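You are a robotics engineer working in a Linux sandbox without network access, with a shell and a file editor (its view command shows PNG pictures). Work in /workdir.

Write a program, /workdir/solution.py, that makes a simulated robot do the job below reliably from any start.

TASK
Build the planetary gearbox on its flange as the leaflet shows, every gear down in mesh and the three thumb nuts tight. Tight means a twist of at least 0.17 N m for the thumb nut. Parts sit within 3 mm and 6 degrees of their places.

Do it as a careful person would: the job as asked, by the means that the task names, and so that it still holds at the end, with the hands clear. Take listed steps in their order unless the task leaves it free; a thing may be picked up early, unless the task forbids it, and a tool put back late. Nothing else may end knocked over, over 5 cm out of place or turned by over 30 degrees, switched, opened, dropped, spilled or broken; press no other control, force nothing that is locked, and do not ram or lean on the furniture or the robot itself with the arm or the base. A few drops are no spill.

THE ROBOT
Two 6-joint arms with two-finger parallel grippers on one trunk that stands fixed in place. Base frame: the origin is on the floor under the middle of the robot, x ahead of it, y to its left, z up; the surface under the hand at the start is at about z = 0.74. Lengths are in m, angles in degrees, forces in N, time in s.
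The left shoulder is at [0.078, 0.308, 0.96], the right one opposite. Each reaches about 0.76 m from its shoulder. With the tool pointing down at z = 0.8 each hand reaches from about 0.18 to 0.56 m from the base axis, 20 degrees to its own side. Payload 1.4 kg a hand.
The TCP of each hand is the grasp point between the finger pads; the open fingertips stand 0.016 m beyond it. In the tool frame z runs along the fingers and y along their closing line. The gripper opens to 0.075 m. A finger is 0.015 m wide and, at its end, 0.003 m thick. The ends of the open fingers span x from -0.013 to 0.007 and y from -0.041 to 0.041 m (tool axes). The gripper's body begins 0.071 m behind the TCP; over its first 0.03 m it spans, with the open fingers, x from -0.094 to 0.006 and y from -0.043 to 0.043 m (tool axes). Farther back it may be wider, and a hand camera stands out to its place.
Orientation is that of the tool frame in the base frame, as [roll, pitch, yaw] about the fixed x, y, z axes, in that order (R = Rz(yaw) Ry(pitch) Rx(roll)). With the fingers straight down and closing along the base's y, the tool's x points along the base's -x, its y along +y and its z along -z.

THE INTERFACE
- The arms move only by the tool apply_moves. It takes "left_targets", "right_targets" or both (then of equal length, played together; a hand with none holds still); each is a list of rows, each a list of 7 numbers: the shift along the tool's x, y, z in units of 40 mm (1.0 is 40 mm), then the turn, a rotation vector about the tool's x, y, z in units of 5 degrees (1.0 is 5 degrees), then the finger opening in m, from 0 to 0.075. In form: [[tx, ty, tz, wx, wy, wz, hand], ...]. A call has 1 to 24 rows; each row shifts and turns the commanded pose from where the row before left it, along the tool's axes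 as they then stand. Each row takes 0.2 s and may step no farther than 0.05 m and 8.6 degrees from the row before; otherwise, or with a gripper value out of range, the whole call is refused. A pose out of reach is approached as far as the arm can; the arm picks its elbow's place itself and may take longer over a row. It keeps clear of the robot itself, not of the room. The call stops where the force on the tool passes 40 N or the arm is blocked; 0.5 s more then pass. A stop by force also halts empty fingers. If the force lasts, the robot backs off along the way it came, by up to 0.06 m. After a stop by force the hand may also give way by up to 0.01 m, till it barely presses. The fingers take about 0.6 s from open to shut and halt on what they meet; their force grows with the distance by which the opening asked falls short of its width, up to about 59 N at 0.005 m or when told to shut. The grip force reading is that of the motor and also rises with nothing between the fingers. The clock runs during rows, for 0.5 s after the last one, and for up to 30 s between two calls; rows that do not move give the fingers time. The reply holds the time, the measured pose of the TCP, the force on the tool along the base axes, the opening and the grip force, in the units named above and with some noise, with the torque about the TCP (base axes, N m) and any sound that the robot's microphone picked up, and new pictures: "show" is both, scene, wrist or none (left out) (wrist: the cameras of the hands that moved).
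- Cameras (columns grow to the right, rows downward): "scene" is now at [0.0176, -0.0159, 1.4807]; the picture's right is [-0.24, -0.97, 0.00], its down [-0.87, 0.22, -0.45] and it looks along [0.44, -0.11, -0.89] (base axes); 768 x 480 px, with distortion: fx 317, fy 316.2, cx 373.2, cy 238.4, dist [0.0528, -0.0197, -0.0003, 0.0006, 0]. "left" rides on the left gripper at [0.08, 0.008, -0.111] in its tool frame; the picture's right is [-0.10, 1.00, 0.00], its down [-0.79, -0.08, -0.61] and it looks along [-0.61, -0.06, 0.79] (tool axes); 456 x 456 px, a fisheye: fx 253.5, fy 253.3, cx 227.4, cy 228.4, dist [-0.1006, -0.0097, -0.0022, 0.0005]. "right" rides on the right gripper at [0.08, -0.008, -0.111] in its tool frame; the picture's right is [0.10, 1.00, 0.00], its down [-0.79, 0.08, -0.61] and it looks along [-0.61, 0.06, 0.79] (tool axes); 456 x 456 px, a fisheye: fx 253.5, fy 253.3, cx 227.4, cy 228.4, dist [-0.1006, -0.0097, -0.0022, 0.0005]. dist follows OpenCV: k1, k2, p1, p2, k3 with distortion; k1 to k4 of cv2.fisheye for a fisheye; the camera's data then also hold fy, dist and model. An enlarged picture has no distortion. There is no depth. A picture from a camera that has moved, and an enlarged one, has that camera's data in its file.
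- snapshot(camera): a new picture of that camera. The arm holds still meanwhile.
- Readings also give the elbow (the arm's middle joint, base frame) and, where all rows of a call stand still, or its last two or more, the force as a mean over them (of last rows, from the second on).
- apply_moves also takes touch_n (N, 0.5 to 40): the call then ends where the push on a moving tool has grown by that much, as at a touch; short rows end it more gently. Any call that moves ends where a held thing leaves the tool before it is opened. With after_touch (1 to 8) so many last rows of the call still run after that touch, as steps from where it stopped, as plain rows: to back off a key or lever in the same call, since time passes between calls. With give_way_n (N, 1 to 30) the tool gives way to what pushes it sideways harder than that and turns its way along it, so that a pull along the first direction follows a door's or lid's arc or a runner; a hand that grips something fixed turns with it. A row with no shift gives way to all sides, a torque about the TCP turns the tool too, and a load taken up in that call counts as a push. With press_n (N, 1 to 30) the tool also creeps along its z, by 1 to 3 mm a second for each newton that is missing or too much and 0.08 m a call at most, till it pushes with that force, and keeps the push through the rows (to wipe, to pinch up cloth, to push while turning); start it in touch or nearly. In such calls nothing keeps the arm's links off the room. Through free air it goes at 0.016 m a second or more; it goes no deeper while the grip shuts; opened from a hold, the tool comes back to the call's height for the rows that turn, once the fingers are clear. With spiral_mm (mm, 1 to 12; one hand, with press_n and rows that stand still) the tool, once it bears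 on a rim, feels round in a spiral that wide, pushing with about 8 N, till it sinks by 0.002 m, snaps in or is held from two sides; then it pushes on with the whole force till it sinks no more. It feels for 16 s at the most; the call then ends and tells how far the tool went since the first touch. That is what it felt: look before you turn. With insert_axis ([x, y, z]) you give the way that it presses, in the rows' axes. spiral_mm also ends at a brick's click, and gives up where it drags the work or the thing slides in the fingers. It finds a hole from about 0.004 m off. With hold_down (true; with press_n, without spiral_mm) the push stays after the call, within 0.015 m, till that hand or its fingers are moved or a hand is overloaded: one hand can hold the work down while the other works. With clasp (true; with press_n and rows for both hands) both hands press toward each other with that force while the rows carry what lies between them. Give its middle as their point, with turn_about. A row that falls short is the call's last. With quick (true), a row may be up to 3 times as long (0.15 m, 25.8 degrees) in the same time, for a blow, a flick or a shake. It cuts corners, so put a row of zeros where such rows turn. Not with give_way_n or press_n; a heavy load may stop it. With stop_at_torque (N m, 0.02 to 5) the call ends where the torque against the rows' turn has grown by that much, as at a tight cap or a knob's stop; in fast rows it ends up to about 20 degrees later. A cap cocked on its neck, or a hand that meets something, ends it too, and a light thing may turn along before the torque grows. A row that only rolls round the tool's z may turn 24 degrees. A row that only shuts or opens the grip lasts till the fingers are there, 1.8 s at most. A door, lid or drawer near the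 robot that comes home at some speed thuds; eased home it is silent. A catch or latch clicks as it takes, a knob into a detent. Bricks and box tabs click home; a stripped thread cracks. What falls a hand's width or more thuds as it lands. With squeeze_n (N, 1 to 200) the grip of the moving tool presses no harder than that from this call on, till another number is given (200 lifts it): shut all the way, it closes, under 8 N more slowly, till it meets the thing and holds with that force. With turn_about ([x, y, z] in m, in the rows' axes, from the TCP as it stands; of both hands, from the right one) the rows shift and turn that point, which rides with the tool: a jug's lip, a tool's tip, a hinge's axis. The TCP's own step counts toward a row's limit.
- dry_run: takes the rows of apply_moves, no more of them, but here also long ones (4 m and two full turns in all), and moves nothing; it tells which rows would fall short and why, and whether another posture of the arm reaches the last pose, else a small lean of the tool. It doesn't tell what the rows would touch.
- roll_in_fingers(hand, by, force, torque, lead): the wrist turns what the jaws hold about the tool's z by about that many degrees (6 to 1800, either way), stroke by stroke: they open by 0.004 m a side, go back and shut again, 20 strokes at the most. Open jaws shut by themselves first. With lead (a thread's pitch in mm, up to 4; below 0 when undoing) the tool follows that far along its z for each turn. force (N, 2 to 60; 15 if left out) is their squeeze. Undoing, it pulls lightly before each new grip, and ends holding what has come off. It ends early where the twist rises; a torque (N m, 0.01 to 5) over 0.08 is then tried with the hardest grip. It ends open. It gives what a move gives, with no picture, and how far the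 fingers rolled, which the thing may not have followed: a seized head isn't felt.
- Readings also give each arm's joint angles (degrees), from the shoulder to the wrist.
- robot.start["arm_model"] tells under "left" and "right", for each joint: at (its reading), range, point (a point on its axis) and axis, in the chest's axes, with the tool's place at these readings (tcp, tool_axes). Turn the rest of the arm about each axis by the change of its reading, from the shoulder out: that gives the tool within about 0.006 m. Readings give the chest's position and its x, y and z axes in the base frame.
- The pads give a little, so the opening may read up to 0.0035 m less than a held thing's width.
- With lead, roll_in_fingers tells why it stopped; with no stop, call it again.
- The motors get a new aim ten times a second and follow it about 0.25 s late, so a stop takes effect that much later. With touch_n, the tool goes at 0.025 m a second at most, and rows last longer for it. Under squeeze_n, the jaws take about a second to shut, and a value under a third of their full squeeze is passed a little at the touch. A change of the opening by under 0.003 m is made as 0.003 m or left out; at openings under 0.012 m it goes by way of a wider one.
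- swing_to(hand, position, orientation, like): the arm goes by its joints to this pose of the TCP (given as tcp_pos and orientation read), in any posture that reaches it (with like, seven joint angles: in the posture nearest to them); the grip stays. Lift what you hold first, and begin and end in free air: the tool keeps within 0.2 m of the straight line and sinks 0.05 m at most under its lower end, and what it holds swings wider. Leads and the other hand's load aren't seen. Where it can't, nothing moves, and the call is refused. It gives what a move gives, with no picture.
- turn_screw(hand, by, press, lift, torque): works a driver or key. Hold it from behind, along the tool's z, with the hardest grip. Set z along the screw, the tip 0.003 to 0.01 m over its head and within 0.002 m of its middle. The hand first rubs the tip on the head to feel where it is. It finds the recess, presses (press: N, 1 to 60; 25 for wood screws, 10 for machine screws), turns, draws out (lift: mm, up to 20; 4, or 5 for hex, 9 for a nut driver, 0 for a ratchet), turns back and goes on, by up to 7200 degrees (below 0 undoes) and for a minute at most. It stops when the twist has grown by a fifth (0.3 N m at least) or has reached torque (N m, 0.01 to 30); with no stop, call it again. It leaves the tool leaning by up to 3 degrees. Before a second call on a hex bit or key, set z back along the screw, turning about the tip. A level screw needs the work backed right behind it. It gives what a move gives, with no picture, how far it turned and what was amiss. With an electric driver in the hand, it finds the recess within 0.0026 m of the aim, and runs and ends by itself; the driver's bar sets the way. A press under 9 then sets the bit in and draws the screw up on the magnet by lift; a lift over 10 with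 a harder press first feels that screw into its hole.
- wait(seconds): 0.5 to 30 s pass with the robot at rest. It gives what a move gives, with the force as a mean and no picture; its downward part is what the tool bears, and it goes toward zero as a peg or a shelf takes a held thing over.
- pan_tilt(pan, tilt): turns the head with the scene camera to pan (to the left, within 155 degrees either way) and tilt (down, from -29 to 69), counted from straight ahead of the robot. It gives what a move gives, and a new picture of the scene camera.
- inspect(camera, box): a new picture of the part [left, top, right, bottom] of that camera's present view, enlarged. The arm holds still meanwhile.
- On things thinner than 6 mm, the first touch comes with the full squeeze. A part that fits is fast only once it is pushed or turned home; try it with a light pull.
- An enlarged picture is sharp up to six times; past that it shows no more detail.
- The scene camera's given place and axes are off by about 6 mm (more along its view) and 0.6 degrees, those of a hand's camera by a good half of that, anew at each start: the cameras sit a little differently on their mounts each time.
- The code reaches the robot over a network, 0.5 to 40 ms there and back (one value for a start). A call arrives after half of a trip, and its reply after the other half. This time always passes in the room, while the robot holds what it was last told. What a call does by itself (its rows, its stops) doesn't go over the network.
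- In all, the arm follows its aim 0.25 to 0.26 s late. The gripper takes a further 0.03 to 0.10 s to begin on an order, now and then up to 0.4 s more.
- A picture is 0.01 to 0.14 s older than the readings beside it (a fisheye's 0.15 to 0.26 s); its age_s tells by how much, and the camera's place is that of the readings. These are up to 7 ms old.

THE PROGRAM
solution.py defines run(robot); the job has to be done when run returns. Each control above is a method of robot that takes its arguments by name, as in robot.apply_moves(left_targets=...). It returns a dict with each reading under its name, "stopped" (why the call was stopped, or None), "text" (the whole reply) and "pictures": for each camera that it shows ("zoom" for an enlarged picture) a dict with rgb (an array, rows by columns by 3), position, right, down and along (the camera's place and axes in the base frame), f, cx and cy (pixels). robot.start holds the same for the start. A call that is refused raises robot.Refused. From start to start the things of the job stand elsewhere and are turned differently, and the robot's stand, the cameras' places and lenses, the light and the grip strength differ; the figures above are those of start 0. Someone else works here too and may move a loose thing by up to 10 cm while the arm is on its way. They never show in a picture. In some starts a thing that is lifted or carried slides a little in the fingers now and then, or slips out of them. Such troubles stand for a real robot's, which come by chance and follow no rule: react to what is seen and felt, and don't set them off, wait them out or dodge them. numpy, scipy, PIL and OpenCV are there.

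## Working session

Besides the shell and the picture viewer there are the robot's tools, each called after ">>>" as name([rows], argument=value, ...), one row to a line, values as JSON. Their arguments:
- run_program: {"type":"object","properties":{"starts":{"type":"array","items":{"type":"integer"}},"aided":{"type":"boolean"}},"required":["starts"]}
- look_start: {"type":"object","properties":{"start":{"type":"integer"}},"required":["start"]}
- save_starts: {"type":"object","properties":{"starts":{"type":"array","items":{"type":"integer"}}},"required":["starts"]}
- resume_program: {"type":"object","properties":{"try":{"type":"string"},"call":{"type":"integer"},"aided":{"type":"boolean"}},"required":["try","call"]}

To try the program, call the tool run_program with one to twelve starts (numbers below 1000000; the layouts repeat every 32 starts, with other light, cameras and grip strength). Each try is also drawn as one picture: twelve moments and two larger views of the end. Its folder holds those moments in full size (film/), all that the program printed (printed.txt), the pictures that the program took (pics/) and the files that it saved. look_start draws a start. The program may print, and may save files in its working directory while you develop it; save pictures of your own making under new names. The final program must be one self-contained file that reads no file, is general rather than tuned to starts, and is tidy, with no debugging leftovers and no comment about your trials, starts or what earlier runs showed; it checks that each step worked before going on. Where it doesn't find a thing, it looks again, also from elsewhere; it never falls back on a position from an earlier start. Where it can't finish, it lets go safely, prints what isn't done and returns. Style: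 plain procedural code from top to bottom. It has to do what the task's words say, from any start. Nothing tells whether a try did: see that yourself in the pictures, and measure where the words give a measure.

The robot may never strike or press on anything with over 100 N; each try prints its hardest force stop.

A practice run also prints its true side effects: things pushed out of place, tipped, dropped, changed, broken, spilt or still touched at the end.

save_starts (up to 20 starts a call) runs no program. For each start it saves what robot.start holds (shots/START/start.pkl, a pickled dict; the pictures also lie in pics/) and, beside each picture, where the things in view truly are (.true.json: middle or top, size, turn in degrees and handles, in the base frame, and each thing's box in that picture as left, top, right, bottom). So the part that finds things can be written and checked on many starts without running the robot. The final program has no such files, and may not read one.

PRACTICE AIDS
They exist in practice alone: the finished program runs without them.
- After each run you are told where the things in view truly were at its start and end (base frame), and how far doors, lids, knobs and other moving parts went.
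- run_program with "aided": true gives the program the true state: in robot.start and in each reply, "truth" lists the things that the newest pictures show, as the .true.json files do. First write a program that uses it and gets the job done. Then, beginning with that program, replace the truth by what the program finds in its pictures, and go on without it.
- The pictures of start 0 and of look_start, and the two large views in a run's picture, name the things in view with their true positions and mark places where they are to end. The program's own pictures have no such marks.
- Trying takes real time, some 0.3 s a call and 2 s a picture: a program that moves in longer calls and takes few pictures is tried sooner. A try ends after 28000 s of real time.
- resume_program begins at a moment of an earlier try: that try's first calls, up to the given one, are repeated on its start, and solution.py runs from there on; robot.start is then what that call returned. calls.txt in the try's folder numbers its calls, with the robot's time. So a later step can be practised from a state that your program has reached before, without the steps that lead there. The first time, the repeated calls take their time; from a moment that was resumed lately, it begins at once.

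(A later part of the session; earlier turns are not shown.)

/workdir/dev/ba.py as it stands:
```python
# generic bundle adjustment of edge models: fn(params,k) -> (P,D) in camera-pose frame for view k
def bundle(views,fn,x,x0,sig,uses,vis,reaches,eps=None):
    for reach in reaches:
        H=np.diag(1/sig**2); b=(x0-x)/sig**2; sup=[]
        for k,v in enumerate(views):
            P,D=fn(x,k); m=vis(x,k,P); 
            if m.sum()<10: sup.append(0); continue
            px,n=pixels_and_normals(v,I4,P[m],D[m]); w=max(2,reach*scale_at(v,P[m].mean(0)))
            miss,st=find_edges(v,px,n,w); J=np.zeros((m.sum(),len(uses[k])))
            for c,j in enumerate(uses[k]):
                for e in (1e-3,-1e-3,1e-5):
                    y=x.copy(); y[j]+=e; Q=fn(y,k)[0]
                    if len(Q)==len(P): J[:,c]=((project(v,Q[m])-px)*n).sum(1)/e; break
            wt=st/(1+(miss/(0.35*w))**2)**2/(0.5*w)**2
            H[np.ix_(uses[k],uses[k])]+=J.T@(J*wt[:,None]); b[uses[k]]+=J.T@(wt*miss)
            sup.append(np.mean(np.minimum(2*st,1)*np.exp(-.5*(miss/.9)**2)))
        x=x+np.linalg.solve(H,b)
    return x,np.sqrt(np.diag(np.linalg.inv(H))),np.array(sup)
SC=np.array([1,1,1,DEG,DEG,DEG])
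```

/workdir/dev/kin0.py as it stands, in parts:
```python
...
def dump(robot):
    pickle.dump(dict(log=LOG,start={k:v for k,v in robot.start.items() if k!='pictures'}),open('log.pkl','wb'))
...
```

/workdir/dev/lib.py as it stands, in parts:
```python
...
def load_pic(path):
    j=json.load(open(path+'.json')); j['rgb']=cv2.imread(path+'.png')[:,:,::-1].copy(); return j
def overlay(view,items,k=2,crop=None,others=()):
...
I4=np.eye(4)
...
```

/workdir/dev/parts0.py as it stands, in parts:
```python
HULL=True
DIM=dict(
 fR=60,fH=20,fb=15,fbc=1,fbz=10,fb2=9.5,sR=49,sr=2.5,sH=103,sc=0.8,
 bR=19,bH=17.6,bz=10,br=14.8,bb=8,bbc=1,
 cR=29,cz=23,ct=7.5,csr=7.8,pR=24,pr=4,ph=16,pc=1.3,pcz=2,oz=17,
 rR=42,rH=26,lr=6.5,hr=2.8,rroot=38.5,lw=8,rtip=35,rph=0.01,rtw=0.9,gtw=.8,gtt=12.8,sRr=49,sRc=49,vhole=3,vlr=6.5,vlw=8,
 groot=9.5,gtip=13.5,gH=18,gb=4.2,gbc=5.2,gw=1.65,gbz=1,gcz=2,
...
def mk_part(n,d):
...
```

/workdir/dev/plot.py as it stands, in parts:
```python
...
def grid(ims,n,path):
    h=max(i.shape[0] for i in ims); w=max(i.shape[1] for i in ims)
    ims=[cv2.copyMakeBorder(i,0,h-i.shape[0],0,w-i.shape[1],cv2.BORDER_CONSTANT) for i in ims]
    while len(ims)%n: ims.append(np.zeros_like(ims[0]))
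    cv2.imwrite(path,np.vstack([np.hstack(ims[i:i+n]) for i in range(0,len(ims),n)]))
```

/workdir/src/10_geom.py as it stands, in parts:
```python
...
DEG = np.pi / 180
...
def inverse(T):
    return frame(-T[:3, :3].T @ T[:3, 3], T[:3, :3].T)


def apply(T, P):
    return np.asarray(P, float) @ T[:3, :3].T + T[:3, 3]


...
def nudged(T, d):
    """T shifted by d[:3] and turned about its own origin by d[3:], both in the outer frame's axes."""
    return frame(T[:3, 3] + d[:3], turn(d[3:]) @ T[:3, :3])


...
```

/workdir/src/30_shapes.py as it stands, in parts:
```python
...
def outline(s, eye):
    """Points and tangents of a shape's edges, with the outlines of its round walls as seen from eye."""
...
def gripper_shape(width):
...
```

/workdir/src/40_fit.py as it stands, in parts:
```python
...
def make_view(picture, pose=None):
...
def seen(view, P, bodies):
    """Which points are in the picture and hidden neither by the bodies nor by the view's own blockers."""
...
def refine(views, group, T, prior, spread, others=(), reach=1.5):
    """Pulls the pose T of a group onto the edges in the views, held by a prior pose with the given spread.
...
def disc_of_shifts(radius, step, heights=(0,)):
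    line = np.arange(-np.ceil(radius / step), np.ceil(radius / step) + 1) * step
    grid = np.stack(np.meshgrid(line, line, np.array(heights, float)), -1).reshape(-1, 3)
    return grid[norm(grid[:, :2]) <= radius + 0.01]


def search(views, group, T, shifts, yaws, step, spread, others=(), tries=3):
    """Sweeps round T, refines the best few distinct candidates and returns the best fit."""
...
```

```bash
cd /workdir; cat > dev/fit_dims.py <<'EOF'
exec(open('dev/lib.py').read()); exec(open('dev/parts0.py').read()); exec(open('dev/ba.py').read())
O=pickle.load(open('/tmp/fits2.pkl','rb')); O5=pickle.load(open('/tmp/fits.pkl','rb')); G=gripper_shape(75)
USE=dict(flange='fR fH fb fbc fbz fb2 sR sr sH sc',ring='rR rH lr hr rroot lw rtip rph rtw sRr',cover='vR vH vhr vhH vb vlH sRc vhole vlr vlw',blue='cR cz ct csr pR pr ph pc',orange='cR oz ct pR pr ph pc',
 planet='groot gH gb gbc gbz gtw gtt',red='groot dgH dr dH dc gtw gtt',nut='nR nH nz nr nb',bush='bR bH bz br bb')
FIX=dict(flange='fR',ring='sRr',cover='sRc',blue='pR',orange='pR',planet='groot',red='groot',nut='nR',bush='bR')
if os.path.exists('/tmp/dim.pkl'): DIM.update(pickle.load(open('/tmp/dim.pkl','rb')))
for a in sys.argv[2:]: k,val=a.split('='); DIM[k]=float(val)
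for n in sys.argv[1].split(','):
    keys=USE[n].split(); views=[];Ts=[]
    for o in [o for o in O if o['n']==n and o['e']['tag']=='cal'][::5]+[o for o in O if o['n']==n and o['e']['tag']=='scene' and n in('cover','bush','nut')][:3]:
        v=make_view(load_pic(o['e']['file']),o['pose']); v['blockers']=o['blk']; views.append(v); Ts.append(o['F'])
    for m,f,F in O5:
        if m==n and not(n=='planet' and '45' in str([e for e in [f] if False]) ): views.append(make_view(load_pic(f))); Ts.append(F)
    g=[(mk_part(n,DIM),I4)]
    keep=[]
    for k in range(len(views)):
        Ts[k],s,_=search([views[k]],g,Ts[k],disc_of_shifts(3,1,(-2,0,2)),np.array([0,5])*DEG if n=='ring' and 0 else [0],1,[9,9,9,.02,.02,.1]); 
        if s>.45 or n in('ring','cover'): keep.append(k)
    views=[views[k] for k in keep]; Ts=[Ts[k] for k in keep]
    N=len(keys); cache={}
    def model(x):
        global HULL
        key=tuple(x[:N])
        if key not in cache: HULL=False; cache[key]=mk_part(n,dict(DIM,**dict(zip(keys,x[:N])))); HULL=True
        return cache[key]
    pose=lambda x,k: nudged(Ts[k],x[N+6*k:N+6*k+6]*SC)
    def fn(x,k):
        T=pose(x,k); P,D=outline(model(x),apply(inverse(T),views[k]['pose'][:3,3])); return apply(T,P),D@T[:3,:3].T
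    vis=lambda x,k,P: seen(views[k],P,[(mk_part(n,dict(DIM,**dict(zip(keys,x[:N])))),pose(x,k))])
    x0=np.r_[[DIM[k] for k in keys],np.zeros(6*len(views))]; sig=np.r_[[.001 if k==FIX[n] else 1.5 for k in keys],np.tile([20,20,20,2,2,5],len(views))]
    x,sd,sup=bundle(views,fn,x0.copy(),x0,sig,[list(range(N))+list(range(N+6*k,N+6*k+6)) for k in range(len(views))],vis,[2,1.5,1.5,1,1,.7,.7,.5,.5,.3,.3,.3])
    print(n,' '.join(f'{k}={v:.2f}({s:.2f})' for k,v,s in zip(keys,x,sd)),sup)
    DIM.update(zip(keys,x[:N])); pickle.dump(DIM,open('/tmp/dim.pkl','wb'))
    grid([overlay(views[k],[([(mk_part(n,DIM),I4)],pose(x,k))],crop=450) for k in np.linspace(0,len(views)-1,3).astype(int)],3,f'/tmp/d_{n}.png')
EOF
rm -f /tmp/dim.pkl; time python3 dev/fit_dims.py flange,ring,cover,blue,orange,planet,red,nut,bush; python3 -c "
import cv2,numpy as np
cv2.imwrite('/tmp/p.png',np.vstack([cv2.imread(f'/tmp/d_{n}.png') for n in ('flange','ring','cover')]))"
```

```text
flange fR=60.00(0.00) fH=19.82(0.04) fb=14.83(0.03) fbc=0.34(0.03) fbz=9.74(0.05) fb2=9.96(0.02) sR=49.11(0.01) sr=2.43(0.01) sH=103.22(0.06) sc=1.04(0.01) [0.84 0.8  0.87 0.85 0.82 0.88 0.9  0.88 0.86 0.86 0.92 0.91 0.87 0.86 0.87 0.89 0.9  0.87 0.91 0.88 0.89 0.87 0.9  0.86 0.84 0.84 0.87 0.81 0.86 0.85 0.87 0.86 0.84 0.87 0.83]
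ring rR=43.96(0.02) rH=26.08(0.04) lr=7.97(0.02) hr=2.81(0.01) rroot=38.38(0.02) lw=9.01(0.04) rtip=35.03(1.42) rph=0.15(0.04) rtw=0.01(0.03) sRr=49.00(0.00) [0.79 0.61 0.7  0.42 0.64 0.65 0.79 0.74 0.65 0.75 0.35 0.65 0.47 0.76 0.74 0.73 0.76 0.76 0.77 0.48 0.8  0.63]
cover vR=42.22(0.07) vH=14.58(0.09) vhr=12.46(0.03) vhH=26.10(0.10) vb=5.19(0.04) vlH=11.64(0.11) sRc=49.00(0.00) vhole=3.01(0.05) vlr=6.59(0.07) vlw=7.53(0.10) [0.67 0.45 0.43 0.61 0.63]
blue cR=28.92(0.04) cz=23.00(1.49) ct=7.79(0.05) csr=7.90(0.09) pR=24.00(0.00) pr=3.98(0.02) ph=15.88(0.05) pc=1.46(0.04) [0.91 0.91]
orange cR=28.93(0.04) oz=17.00(1.49) ct=7.83(0.05) pR=24.00(0.00) pr=3.98(0.03) ph=15.77(0.07) pc=1.39(0.05) [0.91 0.85]
planet groot=9.50(0.00) gH=18.03(1.48) gb=4.09(0.02) gbc=5.08(0.02) gbz=0.92(0.06) gtw=0.81(0.03) gtt=13.62(0.18) [0.92 0.81 0.83 0.92 0.78]
red groot=9.50(0.00) dgH=18.40(1.06) dr=4.82(0.03) dH=47.61(1.06) dc=1.61(0.06) gtw=0.96(0.09) gtt=13.36(0.41) [0.82 0.86]
nut nR=11.80(0.00) nH=12.80(0.07) nz=3.80(0.06) nr=7.45(0.07) nb=2.79(0.03) [0.95 0.93 0.96 0.69 0.86]
bush bR=19.00(0.00) bH=17.53(0.91) bz=9.17(0.91) br=14.41(0.47) bb=8.56(0.04) [0.89 0.94 0.95]
real	0m16.403s
user	0m16.204s
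sys	0m0.539s
```

View /tmp/p.png

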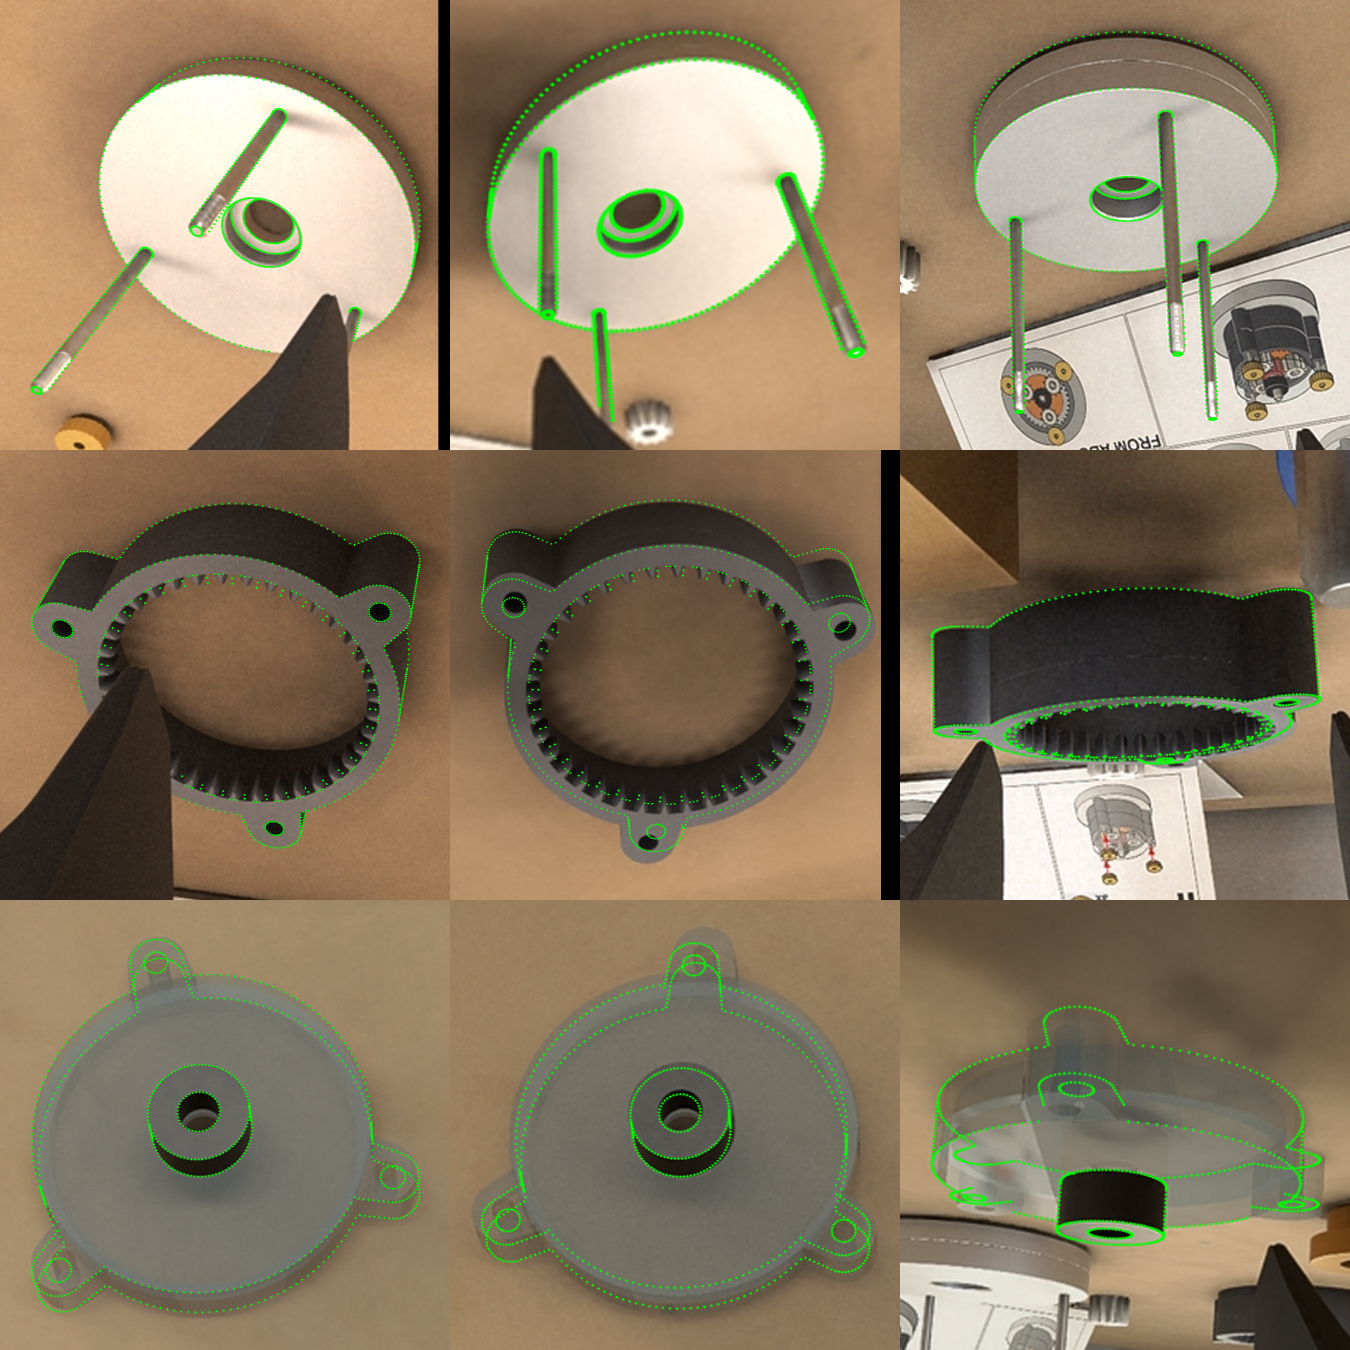

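```bash
cd /workdir; python3 dev/fit_dims.py cover vR=44 vlr=8 vlw=9 vhr=13 vH=15 vhH=27 vlH=15 vb=5.4 vhole=2.8;  python3 dev/fit_dims.py ring rtw=0.8 rtip=35.5; python3 -c "
import cv2,numpy as np
cv2.imwrite('/tmp/p.png',np.vstack([cv2.imread(f'/tmp/d_{n}.png') for n in ('cover','red','bush')]))"
cat > /tmp/a.py <<'EOF'
exec(open('dev/lib.py').read()); exec(open('dev/parts0.py').read()); exec(open('dev/ba.py').read())
DIM.update(pickle.load(open('/tmp/dim.pkl','rb')))
O=pickle.load(open('/tmp/fits2.pkl','rb')); M={n:mk_part(n,DIM) for n in('flange','ring')}
for o in O:
    if o['e']['tag'] in('cal','lash'):
        v=make_view(load_pic(o['e']['file']),o['pose']); v['blockers']=o['blk']; g=[(M[o['n']],I4)]
        F,s,C=search([v],g,o['F'],disc_of_shifts(8,2,(-12,-8,-4,0,4,8)),[0],2,[20,20,20,.03,.03,.1],tries=4)
        o['F'],o['sup'],o['C']=refine([v],g,F,F,[20,20,20,.06,.06,.1],reach=2)
pickle.dump(O,open('/tmp/fits3.pkl','wb'))
print(np.array([o['sup'] for o in O if o['n']=='ring']))
EOF
python3 /tmp/a.py
```

```text
cover vR=43.99(0.04) vH=15.04(0.07) vhr=12.97(0.02) vhH=27.01(0.09) vb=5.44(0.03) vlH=15.01(0.07) sRc=49.00(0.00) vhole=2.89(0.03) vlr=7.99(0.04) vlw=9.01(0.07) [0.87 0.87 0.87 0.61 0.77]
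ring rR=43.96(0.02) rH=25.93(0.03) lr=7.97(0.02) hr=2.81(0.01) rroot=38.32(0.02) lw=9.01(0.04) rtip=35.51(1.50) rph=0.14(0.05) rtw=0.01(0.05) sRr=49.00(0.00) [0.86 0.84 0.7  0.63 0.72 0.68 0.85 0.39 0.4  0.84 0.6  0.65 0.67 0.82 0.85 0.8  0.74 0.84 0.84 0.87 0.85 0.84]
[0.38 0.38 0.87 0.82 0.82 0.83 0.82 0.84 0.85 0.82 0.84 0.83 0.7  0.85 0.82 0.82 0.84 0.83 0.83 0.85 0.85 0.82 0.71 0.82 0.81 0.63 0.66 0.68 0.84 0.66 0.81 0.82 0.85 0.84 0.46 0.47 0.83 0.84 0.83
 0.81 0.8  0.59 0.82 0.8  0.64 0.85 0.81 0.82 0.84 0.84 0.86 0.84 0.84 0.82 0.84 0.84 0.81 0.83 0.86 0.65 0.83 0.8  0.84 0.84 0.51 0.83 0.81 0.84 0.38 0.4  0.82 0.82 0.85 0.82 0.87 0.88 0.85 0.82
 0.83 0.8  0.83 0.8  0.85 0.83 0.83 0.5  0.74 0.83 0.65 0.71 0.82 0.84 0.84 0.66 0.85 0.83 0.84 0.86 0.83 0.83 0.64 0.87]
```

View /tmp/p.png

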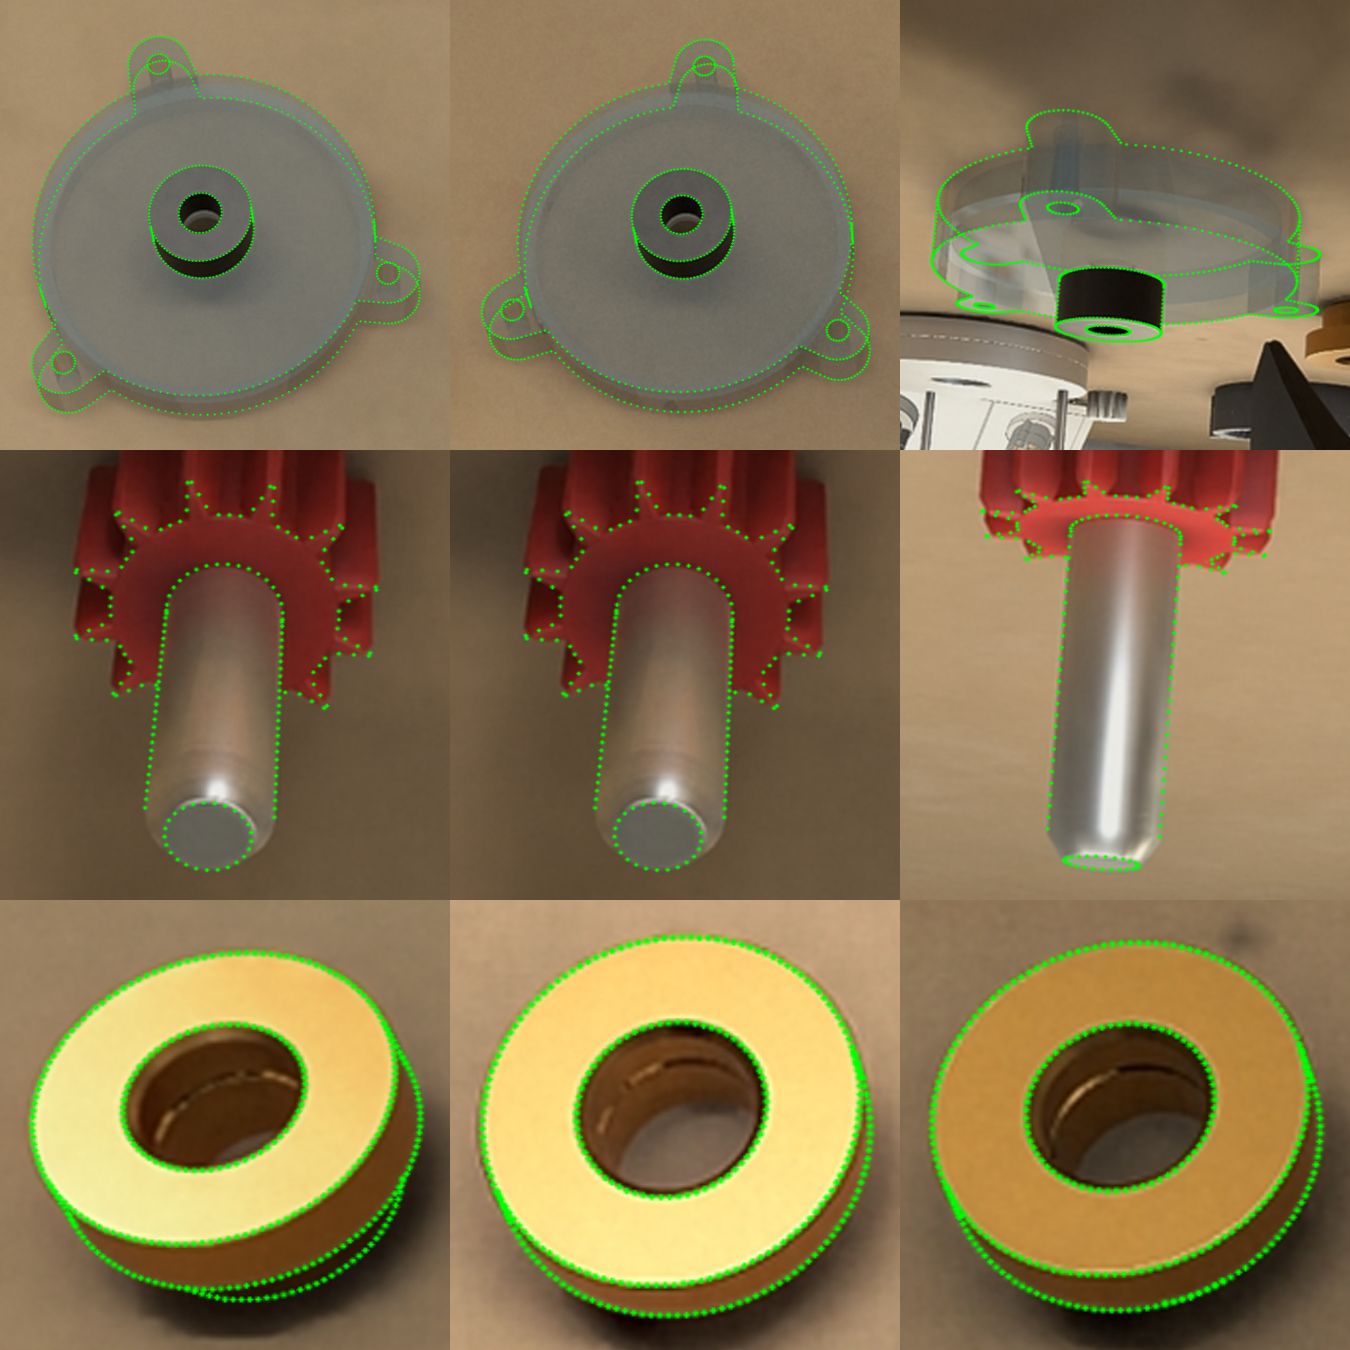

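```bash
cd /workdir && ls -la . src dev && wc -l src/* dev/*.py
```

```text
.:
total 68
drwxr-xr-x  9 agent agent  4096 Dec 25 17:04 .
drwxr-xr-x 22 root  root   4096 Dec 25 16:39 ..
drwxr-xr-x  2 agent agent  4096 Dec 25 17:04 __pycache__
-rwxr-xr-x  1 agent agent   295 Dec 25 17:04 build.sh
drwxr-xr-x  2 agent agent  4096 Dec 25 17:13 dev
drwxr-xr-x  2 agent agent  4096 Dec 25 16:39 pics
drwxr-xr-x 11 agent agent  4096 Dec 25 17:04 runs
drwxr-xr-x 14 agent agent  4096 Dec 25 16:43 shots
-rw-r--r--  1 agent agent 24085 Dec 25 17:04 solution.py
drwxr-xr-x  2 agent agent  4096 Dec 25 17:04 src
drwxr-xr-x  3 agent agent  4096 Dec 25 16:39 start0

dev:
total 60
drwxr-xr-x 2 agent agent 4096 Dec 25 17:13 .
drwxr-xr-x 9 agent agent 4096 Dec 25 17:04 ..
-rw-r--r-- 1 agent agent 1106 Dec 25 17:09 ba.py
-rw-r--r-- 1 agent agent 2342 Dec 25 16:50 e2.py
-rw-r--r-- 1 agent agent 2943 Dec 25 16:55 e3.py
-rw-r--r-- 1 agent agent 3059 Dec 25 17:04 e4.py
-rw-r--r-- 1 agent agent 2750 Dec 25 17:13 fit_dims.py
-rw-r--r-- 1 agent agent 2187 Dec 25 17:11 fit_finger.py
-rw-r--r-- 1 agent agent  228 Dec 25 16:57 g.py
-rw-r--r-- 1 agent agent 4244 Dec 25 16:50 kin0.py
-rw-r--r-- 1 agent agent 1936 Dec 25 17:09 lib.py
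-rw-r--r-- 1 agent agent 4263 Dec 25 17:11 parts0.py
-rw-r--r-- 1 agent agent 1467 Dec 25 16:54 plot.py

src:
total 48
drwxr-xr-x 2 agent agent 4096 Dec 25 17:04 .
drwxr-xr-x 9 agent agent 4096 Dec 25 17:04 ..
-rw-r--r-- 1 agent agent  177 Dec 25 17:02 00_head.py
-rw-r--r-- 1 agent agent 1451 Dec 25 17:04 05_dbg.py
-rw-r--r-- 1 agent agent 1477 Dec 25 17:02 10_geom.py
-rw-r--r-- 1 agent agent 4299 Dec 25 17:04 20_arm.py
-rw-r--r-- 1 agent agent 4906 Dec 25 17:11 30_shapes.py
-rw-r--r-- 1 agent agent 9741 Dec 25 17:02 40_fit.py
    5 src/00_head.py
   32 src/05_dbg.py
   70 src/10_geom.py
  106 src/20_arm.py
  109 src/30_shapes.py
  191 src/40_fit.py
   19 dev/ba.py
   45 dev/e2.py
   46 dev/e3.py
   51 dev/e4.py
   34 dev/fit_dims.py
   37 dev/fit_finger.py
    5 dev/g.py
   82 dev/kin0.py
   29 dev/lib.py
   64 dev/parts0.py
   25 dev/plot.py
  950 total
```

```bash
cd /workdir && cat src/00_head.py src/05_dbg.py src/10_geom.py src/20_arm.py src/30_shapes.py
```

```text
"""Builds the planetary gearbox of the leaflet on its flange."""
import cv2
import numpy as np
from scipy.spatial import ConvexHull
from scipy.spatial.transform import Rotation
#DBGFILE
import pickle, time, traceback
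LOG = []
TXT = []
CUR = {"tag": "", "pic": 0, "truth": None}


def trace(*a):
    t = max([x.get("t", 0) for x in arms.values()] + [0])
    TXT.append("%6.1f p%-3d " % (t, CUR["pic"]) + " ".join(
        np.array2string(x, precision=2, suppress_small=True, max_line_width=300) if isinstance(x, np.ndarray)
        else "%.2f" % x if isinstance(x, float) else str(x) for x in a))


def trace_move(arm, piece, reply):
    LOG.append(dict(kind="move", tag=CUR["tag"], hand=arm["hand"], t=reply["t"], path=np.array(piece), q=arm["q"].copy(), width=arm["width"], grip=arm["grip"],
                    force=arm["force"], moment=arm["moment"], stopped=reply["stopped"]))
    extra = [k for k in reply if "sound" in k or "heard" in k]
    if reply["stopped"] or extra:
        trace("STOP/SOUND", arm["hand"], reply["stopped"], [(k, reply[k]) for k in extra])


def trace_picture(camera, reply, **more):
    CUR["pic"] += 1
    CUR["truth"] = reply.get("truth")
    LOG.append(dict(kind="pic", tag=CUR["tag"], camera=camera, n=CUR["pic"], truth=reply.get("truth"),
                    q={h: a["q"].copy() for h, a in arms.items()}, aim={h: a["aim"].copy() for h, a in arms.items()}, width={h: a["width"] for h, a in arms.items()}, **more))


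def trace_end(robot):
    pickle.dump(dict(log=LOG, start={k: v for k, v in robot.start.items()}), open("log.pkl", "wb"))
    open("log.txt", "w").write("\n".join(TXT) + "\n")


# ---------------------------------------------------------------- geometry (mm and radians)

DEG = np.pi / 180
UP = np.array([0.0, 0.0, 1.0])


def turn(vector):
    return cv2.Rodrigues(np.asarray(vector, float))[0]


def turn_vector(R):
    return Rotation.from_matrix(R).as_rotvec()


def frame(p=(0, 0, 0), R=np.eye(3)):
    T = np.eye(4)
    T[:3, :3], T[:3, 3] = R, p
    return T


def upright(x=0.0, y=0.0, z=0.0, yaw=0.0):
    return frame((x, y, z), turn((0, 0, yaw)))


def inverse(T):
    return frame(-T[:3, :3].T @ T[:3, 3], T[:3, :3].T)


def apply(T, P):
    return np.asarray(P, float) @ T[:3, :3].T + T[:3, 3]


def shifted(T, d):
    return frame(T[:3, 3] + d, T[:3, :3])


def nudged(T, d):
    """T shifted by d[:3] and turned about its own origin by d[3:], both in the outer frame's axes."""
    return frame(T[:3, 3] + d[:3], turn(d[3:]) @ T[:3, :3])


def difference(A, B):
    """The nudge that takes B to A."""
    return np.r_[A[:3, 3] - B[:3, 3], turn_vector(A[:3, :3] @ B[:3, :3].T)]


def yaw_of(T):
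    return np.arctan2(T[1, 0] - T[0, 1], T[0, 0] + T[1, 1])


def tilt_of(T):
    return np.arccos(np.clip(T[2, 2], -1, 1))


def wrap(angle, period=2 * np.pi):
    return (angle + period / 2) % period - period / 2


def polar(radius, angle, z=0.0):
    return np.array([radius * np.cos(angle), radius * np.sin(angle), z])


def norm(v):
    return np.linalg.norm(v, axis=-1)


def unit(v):
    return v / np.maximum(norm(v), 1e-12)[..., None]


# ---------------------------------------------------------------- the arms

HANDS = ("left", "right")
JOINTS = [0, 1, 3, 4, 5, 6]
POINTING_DOWN = np.diag([-1.0, 1.0, -1.0])
OPEN = 75.0
arms = {}


def set_up_arm(robot, hand):
    start = robot.start
    model = start["arm_model"][hand]
    chest = np.array(start["chest position"]) * 1000
    tool = frame(np.array(model["tcp"]) * 1000 + chest, Rotation.from_matrix(np.array(model["tool_axes"]).T).as_matrix())
    arm = {"hand": hand, "side": 1 if hand == "left" else -1, "robot": robot, "tool": tool,
           "at": np.array(model["at"])[JOINTS] * DEG, "limits": np.array(model["range"])[JOINTS] * DEG,
           "points": np.array(model["point"])[JOINTS] * 1000 + chest, "axes": unit(np.array(model["axis"])[JOINTS]),
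           "sent": tool, "grip": OPEN, "lens": make_view(start["pictures"][hand])}
    arm["aim"] = arm["at"].copy()
    arm["mount"] = inverse(tool) @ arm["lens"]["given"]
    arms[hand] = arm
    take_readings(arm, start)


def chain(arm, q):
    """The tool's pose at the joint angles q, with each joint's point and axis."""
    T, points, axes = np.eye(4), [], []
    for point, axis, angle in zip(arm["points"], arm["axes"], q - arm["at"]):
        points.append(T[:3, :3] @ point + T[:3, 3])
        axes.append(T[:3, :3] @ axis)
        R = turn(axis * angle)
        T = T @ frame(point - R @ point, R)
    return T @ arm["tool"], np.array(points), np.array(axes)


def jacobian(arm, q):
    T, points, axes = chain(arm, q)
    return np.vstack([np.cross(axes, T[:3, 3] - points).T, axes.T])


def solve_joints(arm, T, q, pose_at):
    """Joint angles near q at which pose_at gives T, and whether they were found."""
    scale = np.array([1, 1, 1, 200, 200, 200.0])
    for _ in range(40):
        miss = difference(T, pose_at(arm, q)) * scale
        if norm(miss) < 0.005:
            return q, True
        J = jacobian(arm, q) * scale[:, None]
        step = np.linalg.solve(J.T @ J + 4 * np.eye(6), J.T @ miss)
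        q = q + step * min(1, 0.4 / np.abs(step).max())
    return q, False


def read_pose(arm, q):
    return chain(arm, q)[0]


def take_readings(arm, reply):
    hand = arm["hand"]
    q = np.array(reply[hand + "_joint angles"])[JOINTS] * DEG
    T = frame(np.array(reply[hand + "_tcp_pos"]) * 1000,
              Rotation.from_euler("xyz", reply[hand + "_orientation"], degrees=True).as_matrix())
    weight = np.array([10, 10, 10, 2000, 2000, 2000.0])
    J = np.vstack([jacobian(arm, q) * weight[:, None], 2000 * np.eye(6)])
    arm["q"] = q + np.linalg.lstsq(J, np.r_[difference(T, read_pose(arm, q)) * weight, np.zeros(6)], rcond=None)[0]
    arm["width"] = reply[hand + "_width"] * 1000
    arm["squeeze"] = reply[hand + "_finger_force"]
    arm["force"] = np.array(reply.get(hand + "_mean force", reply[hand + "_wrist_force"]))
    arm["moment"] = np.array(reply[hand + "_moment"])
    arm["t"] = reply["t"]  #DBG


def send(arm, path, grip=None, **options):
    """Plays joint angles as rows. Returns why the robot stopped, or None."""
    arm["grip"] = arm["grip"] if grip is None else float(np.clip(grip, 0, OPEN))
    for first in range(0, len(path), 24):
        rows, piece = [], path[first:first + 24]
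        for q in piece:
            T = read_pose(arm, q)
            step = inverse(arm["sent"]) @ T
            rows.append([*map(float, step[:3, 3] / 40), *map(float, turn_vector(step[:3, :3]) / (5 * DEG)), arm["grip"] / 1000])
            arm["sent"] = T
        reply = arm["robot"].apply_moves(**{arm["hand"] + "_targets": rows}, **options)
        arm["aim"] = piece[-1].copy()
        take_readings(arm, reply)
        trace_move(arm, piece, reply)  #DBG
        if reply["stopped"]:
            return reply["stopped"]
    return None


def tool_pose(p, yaw, lean=0.0):
    """The tool pointing down at p, its camera looking toward yaw, its tips swung forward by lean."""
    return frame(p, turn((0, 0, yaw)) @ turn((0, -lean, 0)) @ POINTING_DOWN)


def bearing(arm, p):
    return np.arctan2(p[1] - arm["points"][0][1], p[0] - arm["points"][0][0])


def straight(A, B, step, angle=6 * DEG):
    d = difference(B, A)
    count = int(max(1, np.ceil(norm(d[:3]) / step), np.ceil(norm(d[3:]) / angle)))
    return [nudged(A, d * k / count) for k in range(1, count + 1)]


# ---------------------------------------------------------------- shapes: edges to look for, and solids that hide them

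def shape():
    return {"points": [], "tangents": [], "walls": [], "tubes": [], "hulls": []}


def add_circle(s, radius, z, at=(0, 0), span=(0, 2 * np.pi)):
    count = int(np.clip(radius * 7, 24, 150) * (span[1] - span[0]) / (2 * np.pi)) + 1
    a = span[0] + (np.arange(count) + 0.5) / count * (span[1] - span[0])
    s["points"].append(np.c_[at[0] + radius * np.cos(a), at[1] + radius * np.sin(a), np.full(count, z)])
    s["tangents"].append(np.c_[-np.sin(a), np.cos(a), np.zeros(count)])


def add_line(s, corners, pitch=1.2):
    corners = np.array(corners, float)
    for a, b in zip(corners, corners[1:]):
        count = max(1, int(norm(b - a) / pitch))
        s["points"].append(a + np.outer((np.arange(count) + 0.5) / count, b - a))
        s["tangents"].append(np.tile(unit(b - a), (count, 1)))


def add_tube(s, radius, low, high, at=(0, 0), bore=0.0, wall=True):
    s["tubes"].append((at[0], at[1], bore, radius, low, high))
    if wall:
        s["walls"].append((at[0], at[1], radius, low, high))


def add_hull(s, corners):
    planes = np.unique(np.round(ConvexHull(corners).equations, 4), axis=0)
    middle = np.mean(corners, axis=0)
    s["hulls"].append((planes, middle, norm(np.array(corners) - middle).max()))


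def finished(s):
    return dict(s, points=np.vstack(s["points"]), tangents=np.vstack(s["tangents"]))


def outline(s, eye):
    """Points and tangents of a shape's edges, with the outlines of its round walls as seen from eye."""
    points, tangents = [s["points"]], [s["tangents"]]
    for x, y, radius, low, high in s["walls"]:
        away = np.hypot(eye[0] - x, eye[1] - y)
        if away > radius * 1.05:
            z = np.arange(low + 0.6, high - 0.4, 1.0 if high - low < 35 else 2.0)
            for side in (-1, 1):
                a = np.arctan2(eye[1] - y, eye[0] - x) + side * np.arccos(radius / away)
                points.append(np.outer(z, UP) + [x, y, 0] + polar(radius, a))
                tangents.append(np.tile(UP, (len(z), 1)))
    return np.vstack(points), np.vstack(tangents)


def within_radius(P, D, x, y, radius):
    """Where the rays P + t D enter and leave an upright cylinder."""
    ox, oy = P[:, 0] - x, P[:, 1] - y
    a = D[:, 0] ** 2 + D[:, 1] ** 2 + 1e-12
    b = ox * D[:, 0] + oy * D[:, 1]
    square = b * b - a * (ox * ox + oy * oy - radius * radius)
    root = np.sqrt(np.maximum(square, 0))
    return (-b - root) / a, (-b + root) / a


def hidden_by(s, P, eye, grow=-0.12):
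    """Which of the points P the shape, grown by so much, hides from eye (all in the shape's frame)."""
    D = eye - P
    rise = np.where(np.abs(D[:, 2]) < 1e-9, 1e-9, D[:, 2])
    hidden = np.zeros(len(P), bool)
    for x, y, bore, radius, low, high in s["tubes"]:
        t0, t1 = (low - grow - P[:, 2]) / rise, (high + grow - P[:, 2]) / rise
        enter, leave = within_radius(P, D, x, y, radius + grow)
        enter = np.maximum(np.maximum(enter, np.minimum(t0, t1)), 0)
        leave = np.minimum(np.minimum(leave, np.maximum(t0, t1)), 1)
        hit = leave > enter
        if bore > 0:
            first, last = within_radius(P, D, x, y, bore - grow)
            hit &= (enter < first) | (leave > last)
        hidden |= hit
    ray = unit(D)
    for planes, middle, size in s["hulls"]:
        to = middle - P
        near = np.flatnonzero(~hidden & ((to * to).sum(1) - (to * ray).sum(1) ** 2 < (size + max(grow, 0)) ** 2))
        if len(near):
            depth = P[near] @ planes[:, :3].T + planes[:, 3] - grow
            rate = D[near] @ planes[:, :3].T
            t = -depth / np.where(np.abs(rate) < 1e-9, 1e-9, rate)
            enter = np.where(rate < 0, t, 0).max(1).clip(0)
            hidden[near] = np.where(rate >= 0, t, 1).min(1).clip(None, 1) > enter
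    return hidden


FINGER = np.array([  # height along the tool, back edge, front edge, inner face, outer face
    [16, -2.2, 6.5, 0, 2.4], [11, -8.1, 6.55, 0, 3.56], [6, -12.6, 6.6, 0, 4.37], [0, -17.9, 6.65, 0.07, 5.42],
    [-8, -25.1, 6.7, 0.57, 6.73], [-14, -30.4, 6.75, 0.92, 8.06], [-24, -39.3, 6.85, 1.5, 12.25],
    [-36, -50, 6.95, 2.17, 17.13], [-52, -72, 7, 3, 24], [-64, -94, 7, 3, 25]])


def gripper_shape(width):
    s = shape()
    for side in (1, -1):
        corners = np.array([[(x, side * (width / 2 + y), z) for x in (back, front) for y in (inner, outer)]
                            for z, back, front, inner, outer in FINGER])
        for k in (0, 2, 3):
            add_line(s, corners[:8, k], 0.8)
        add_line(s, [(5.8, side * (width / 2 + y), 16) for y in (0.5, 2.0)], 0.25)
        for first, last in ((0, 3), (3, 5), (5, 7), (7, 9)):
            add_hull(s, corners[first:last + 1].reshape(-1, 3))
    add_hull(s, [(x, y, z) for x in (-94, 8) for y in (-48, 48) for z in (-62, -100)])
    return finished(s)
```

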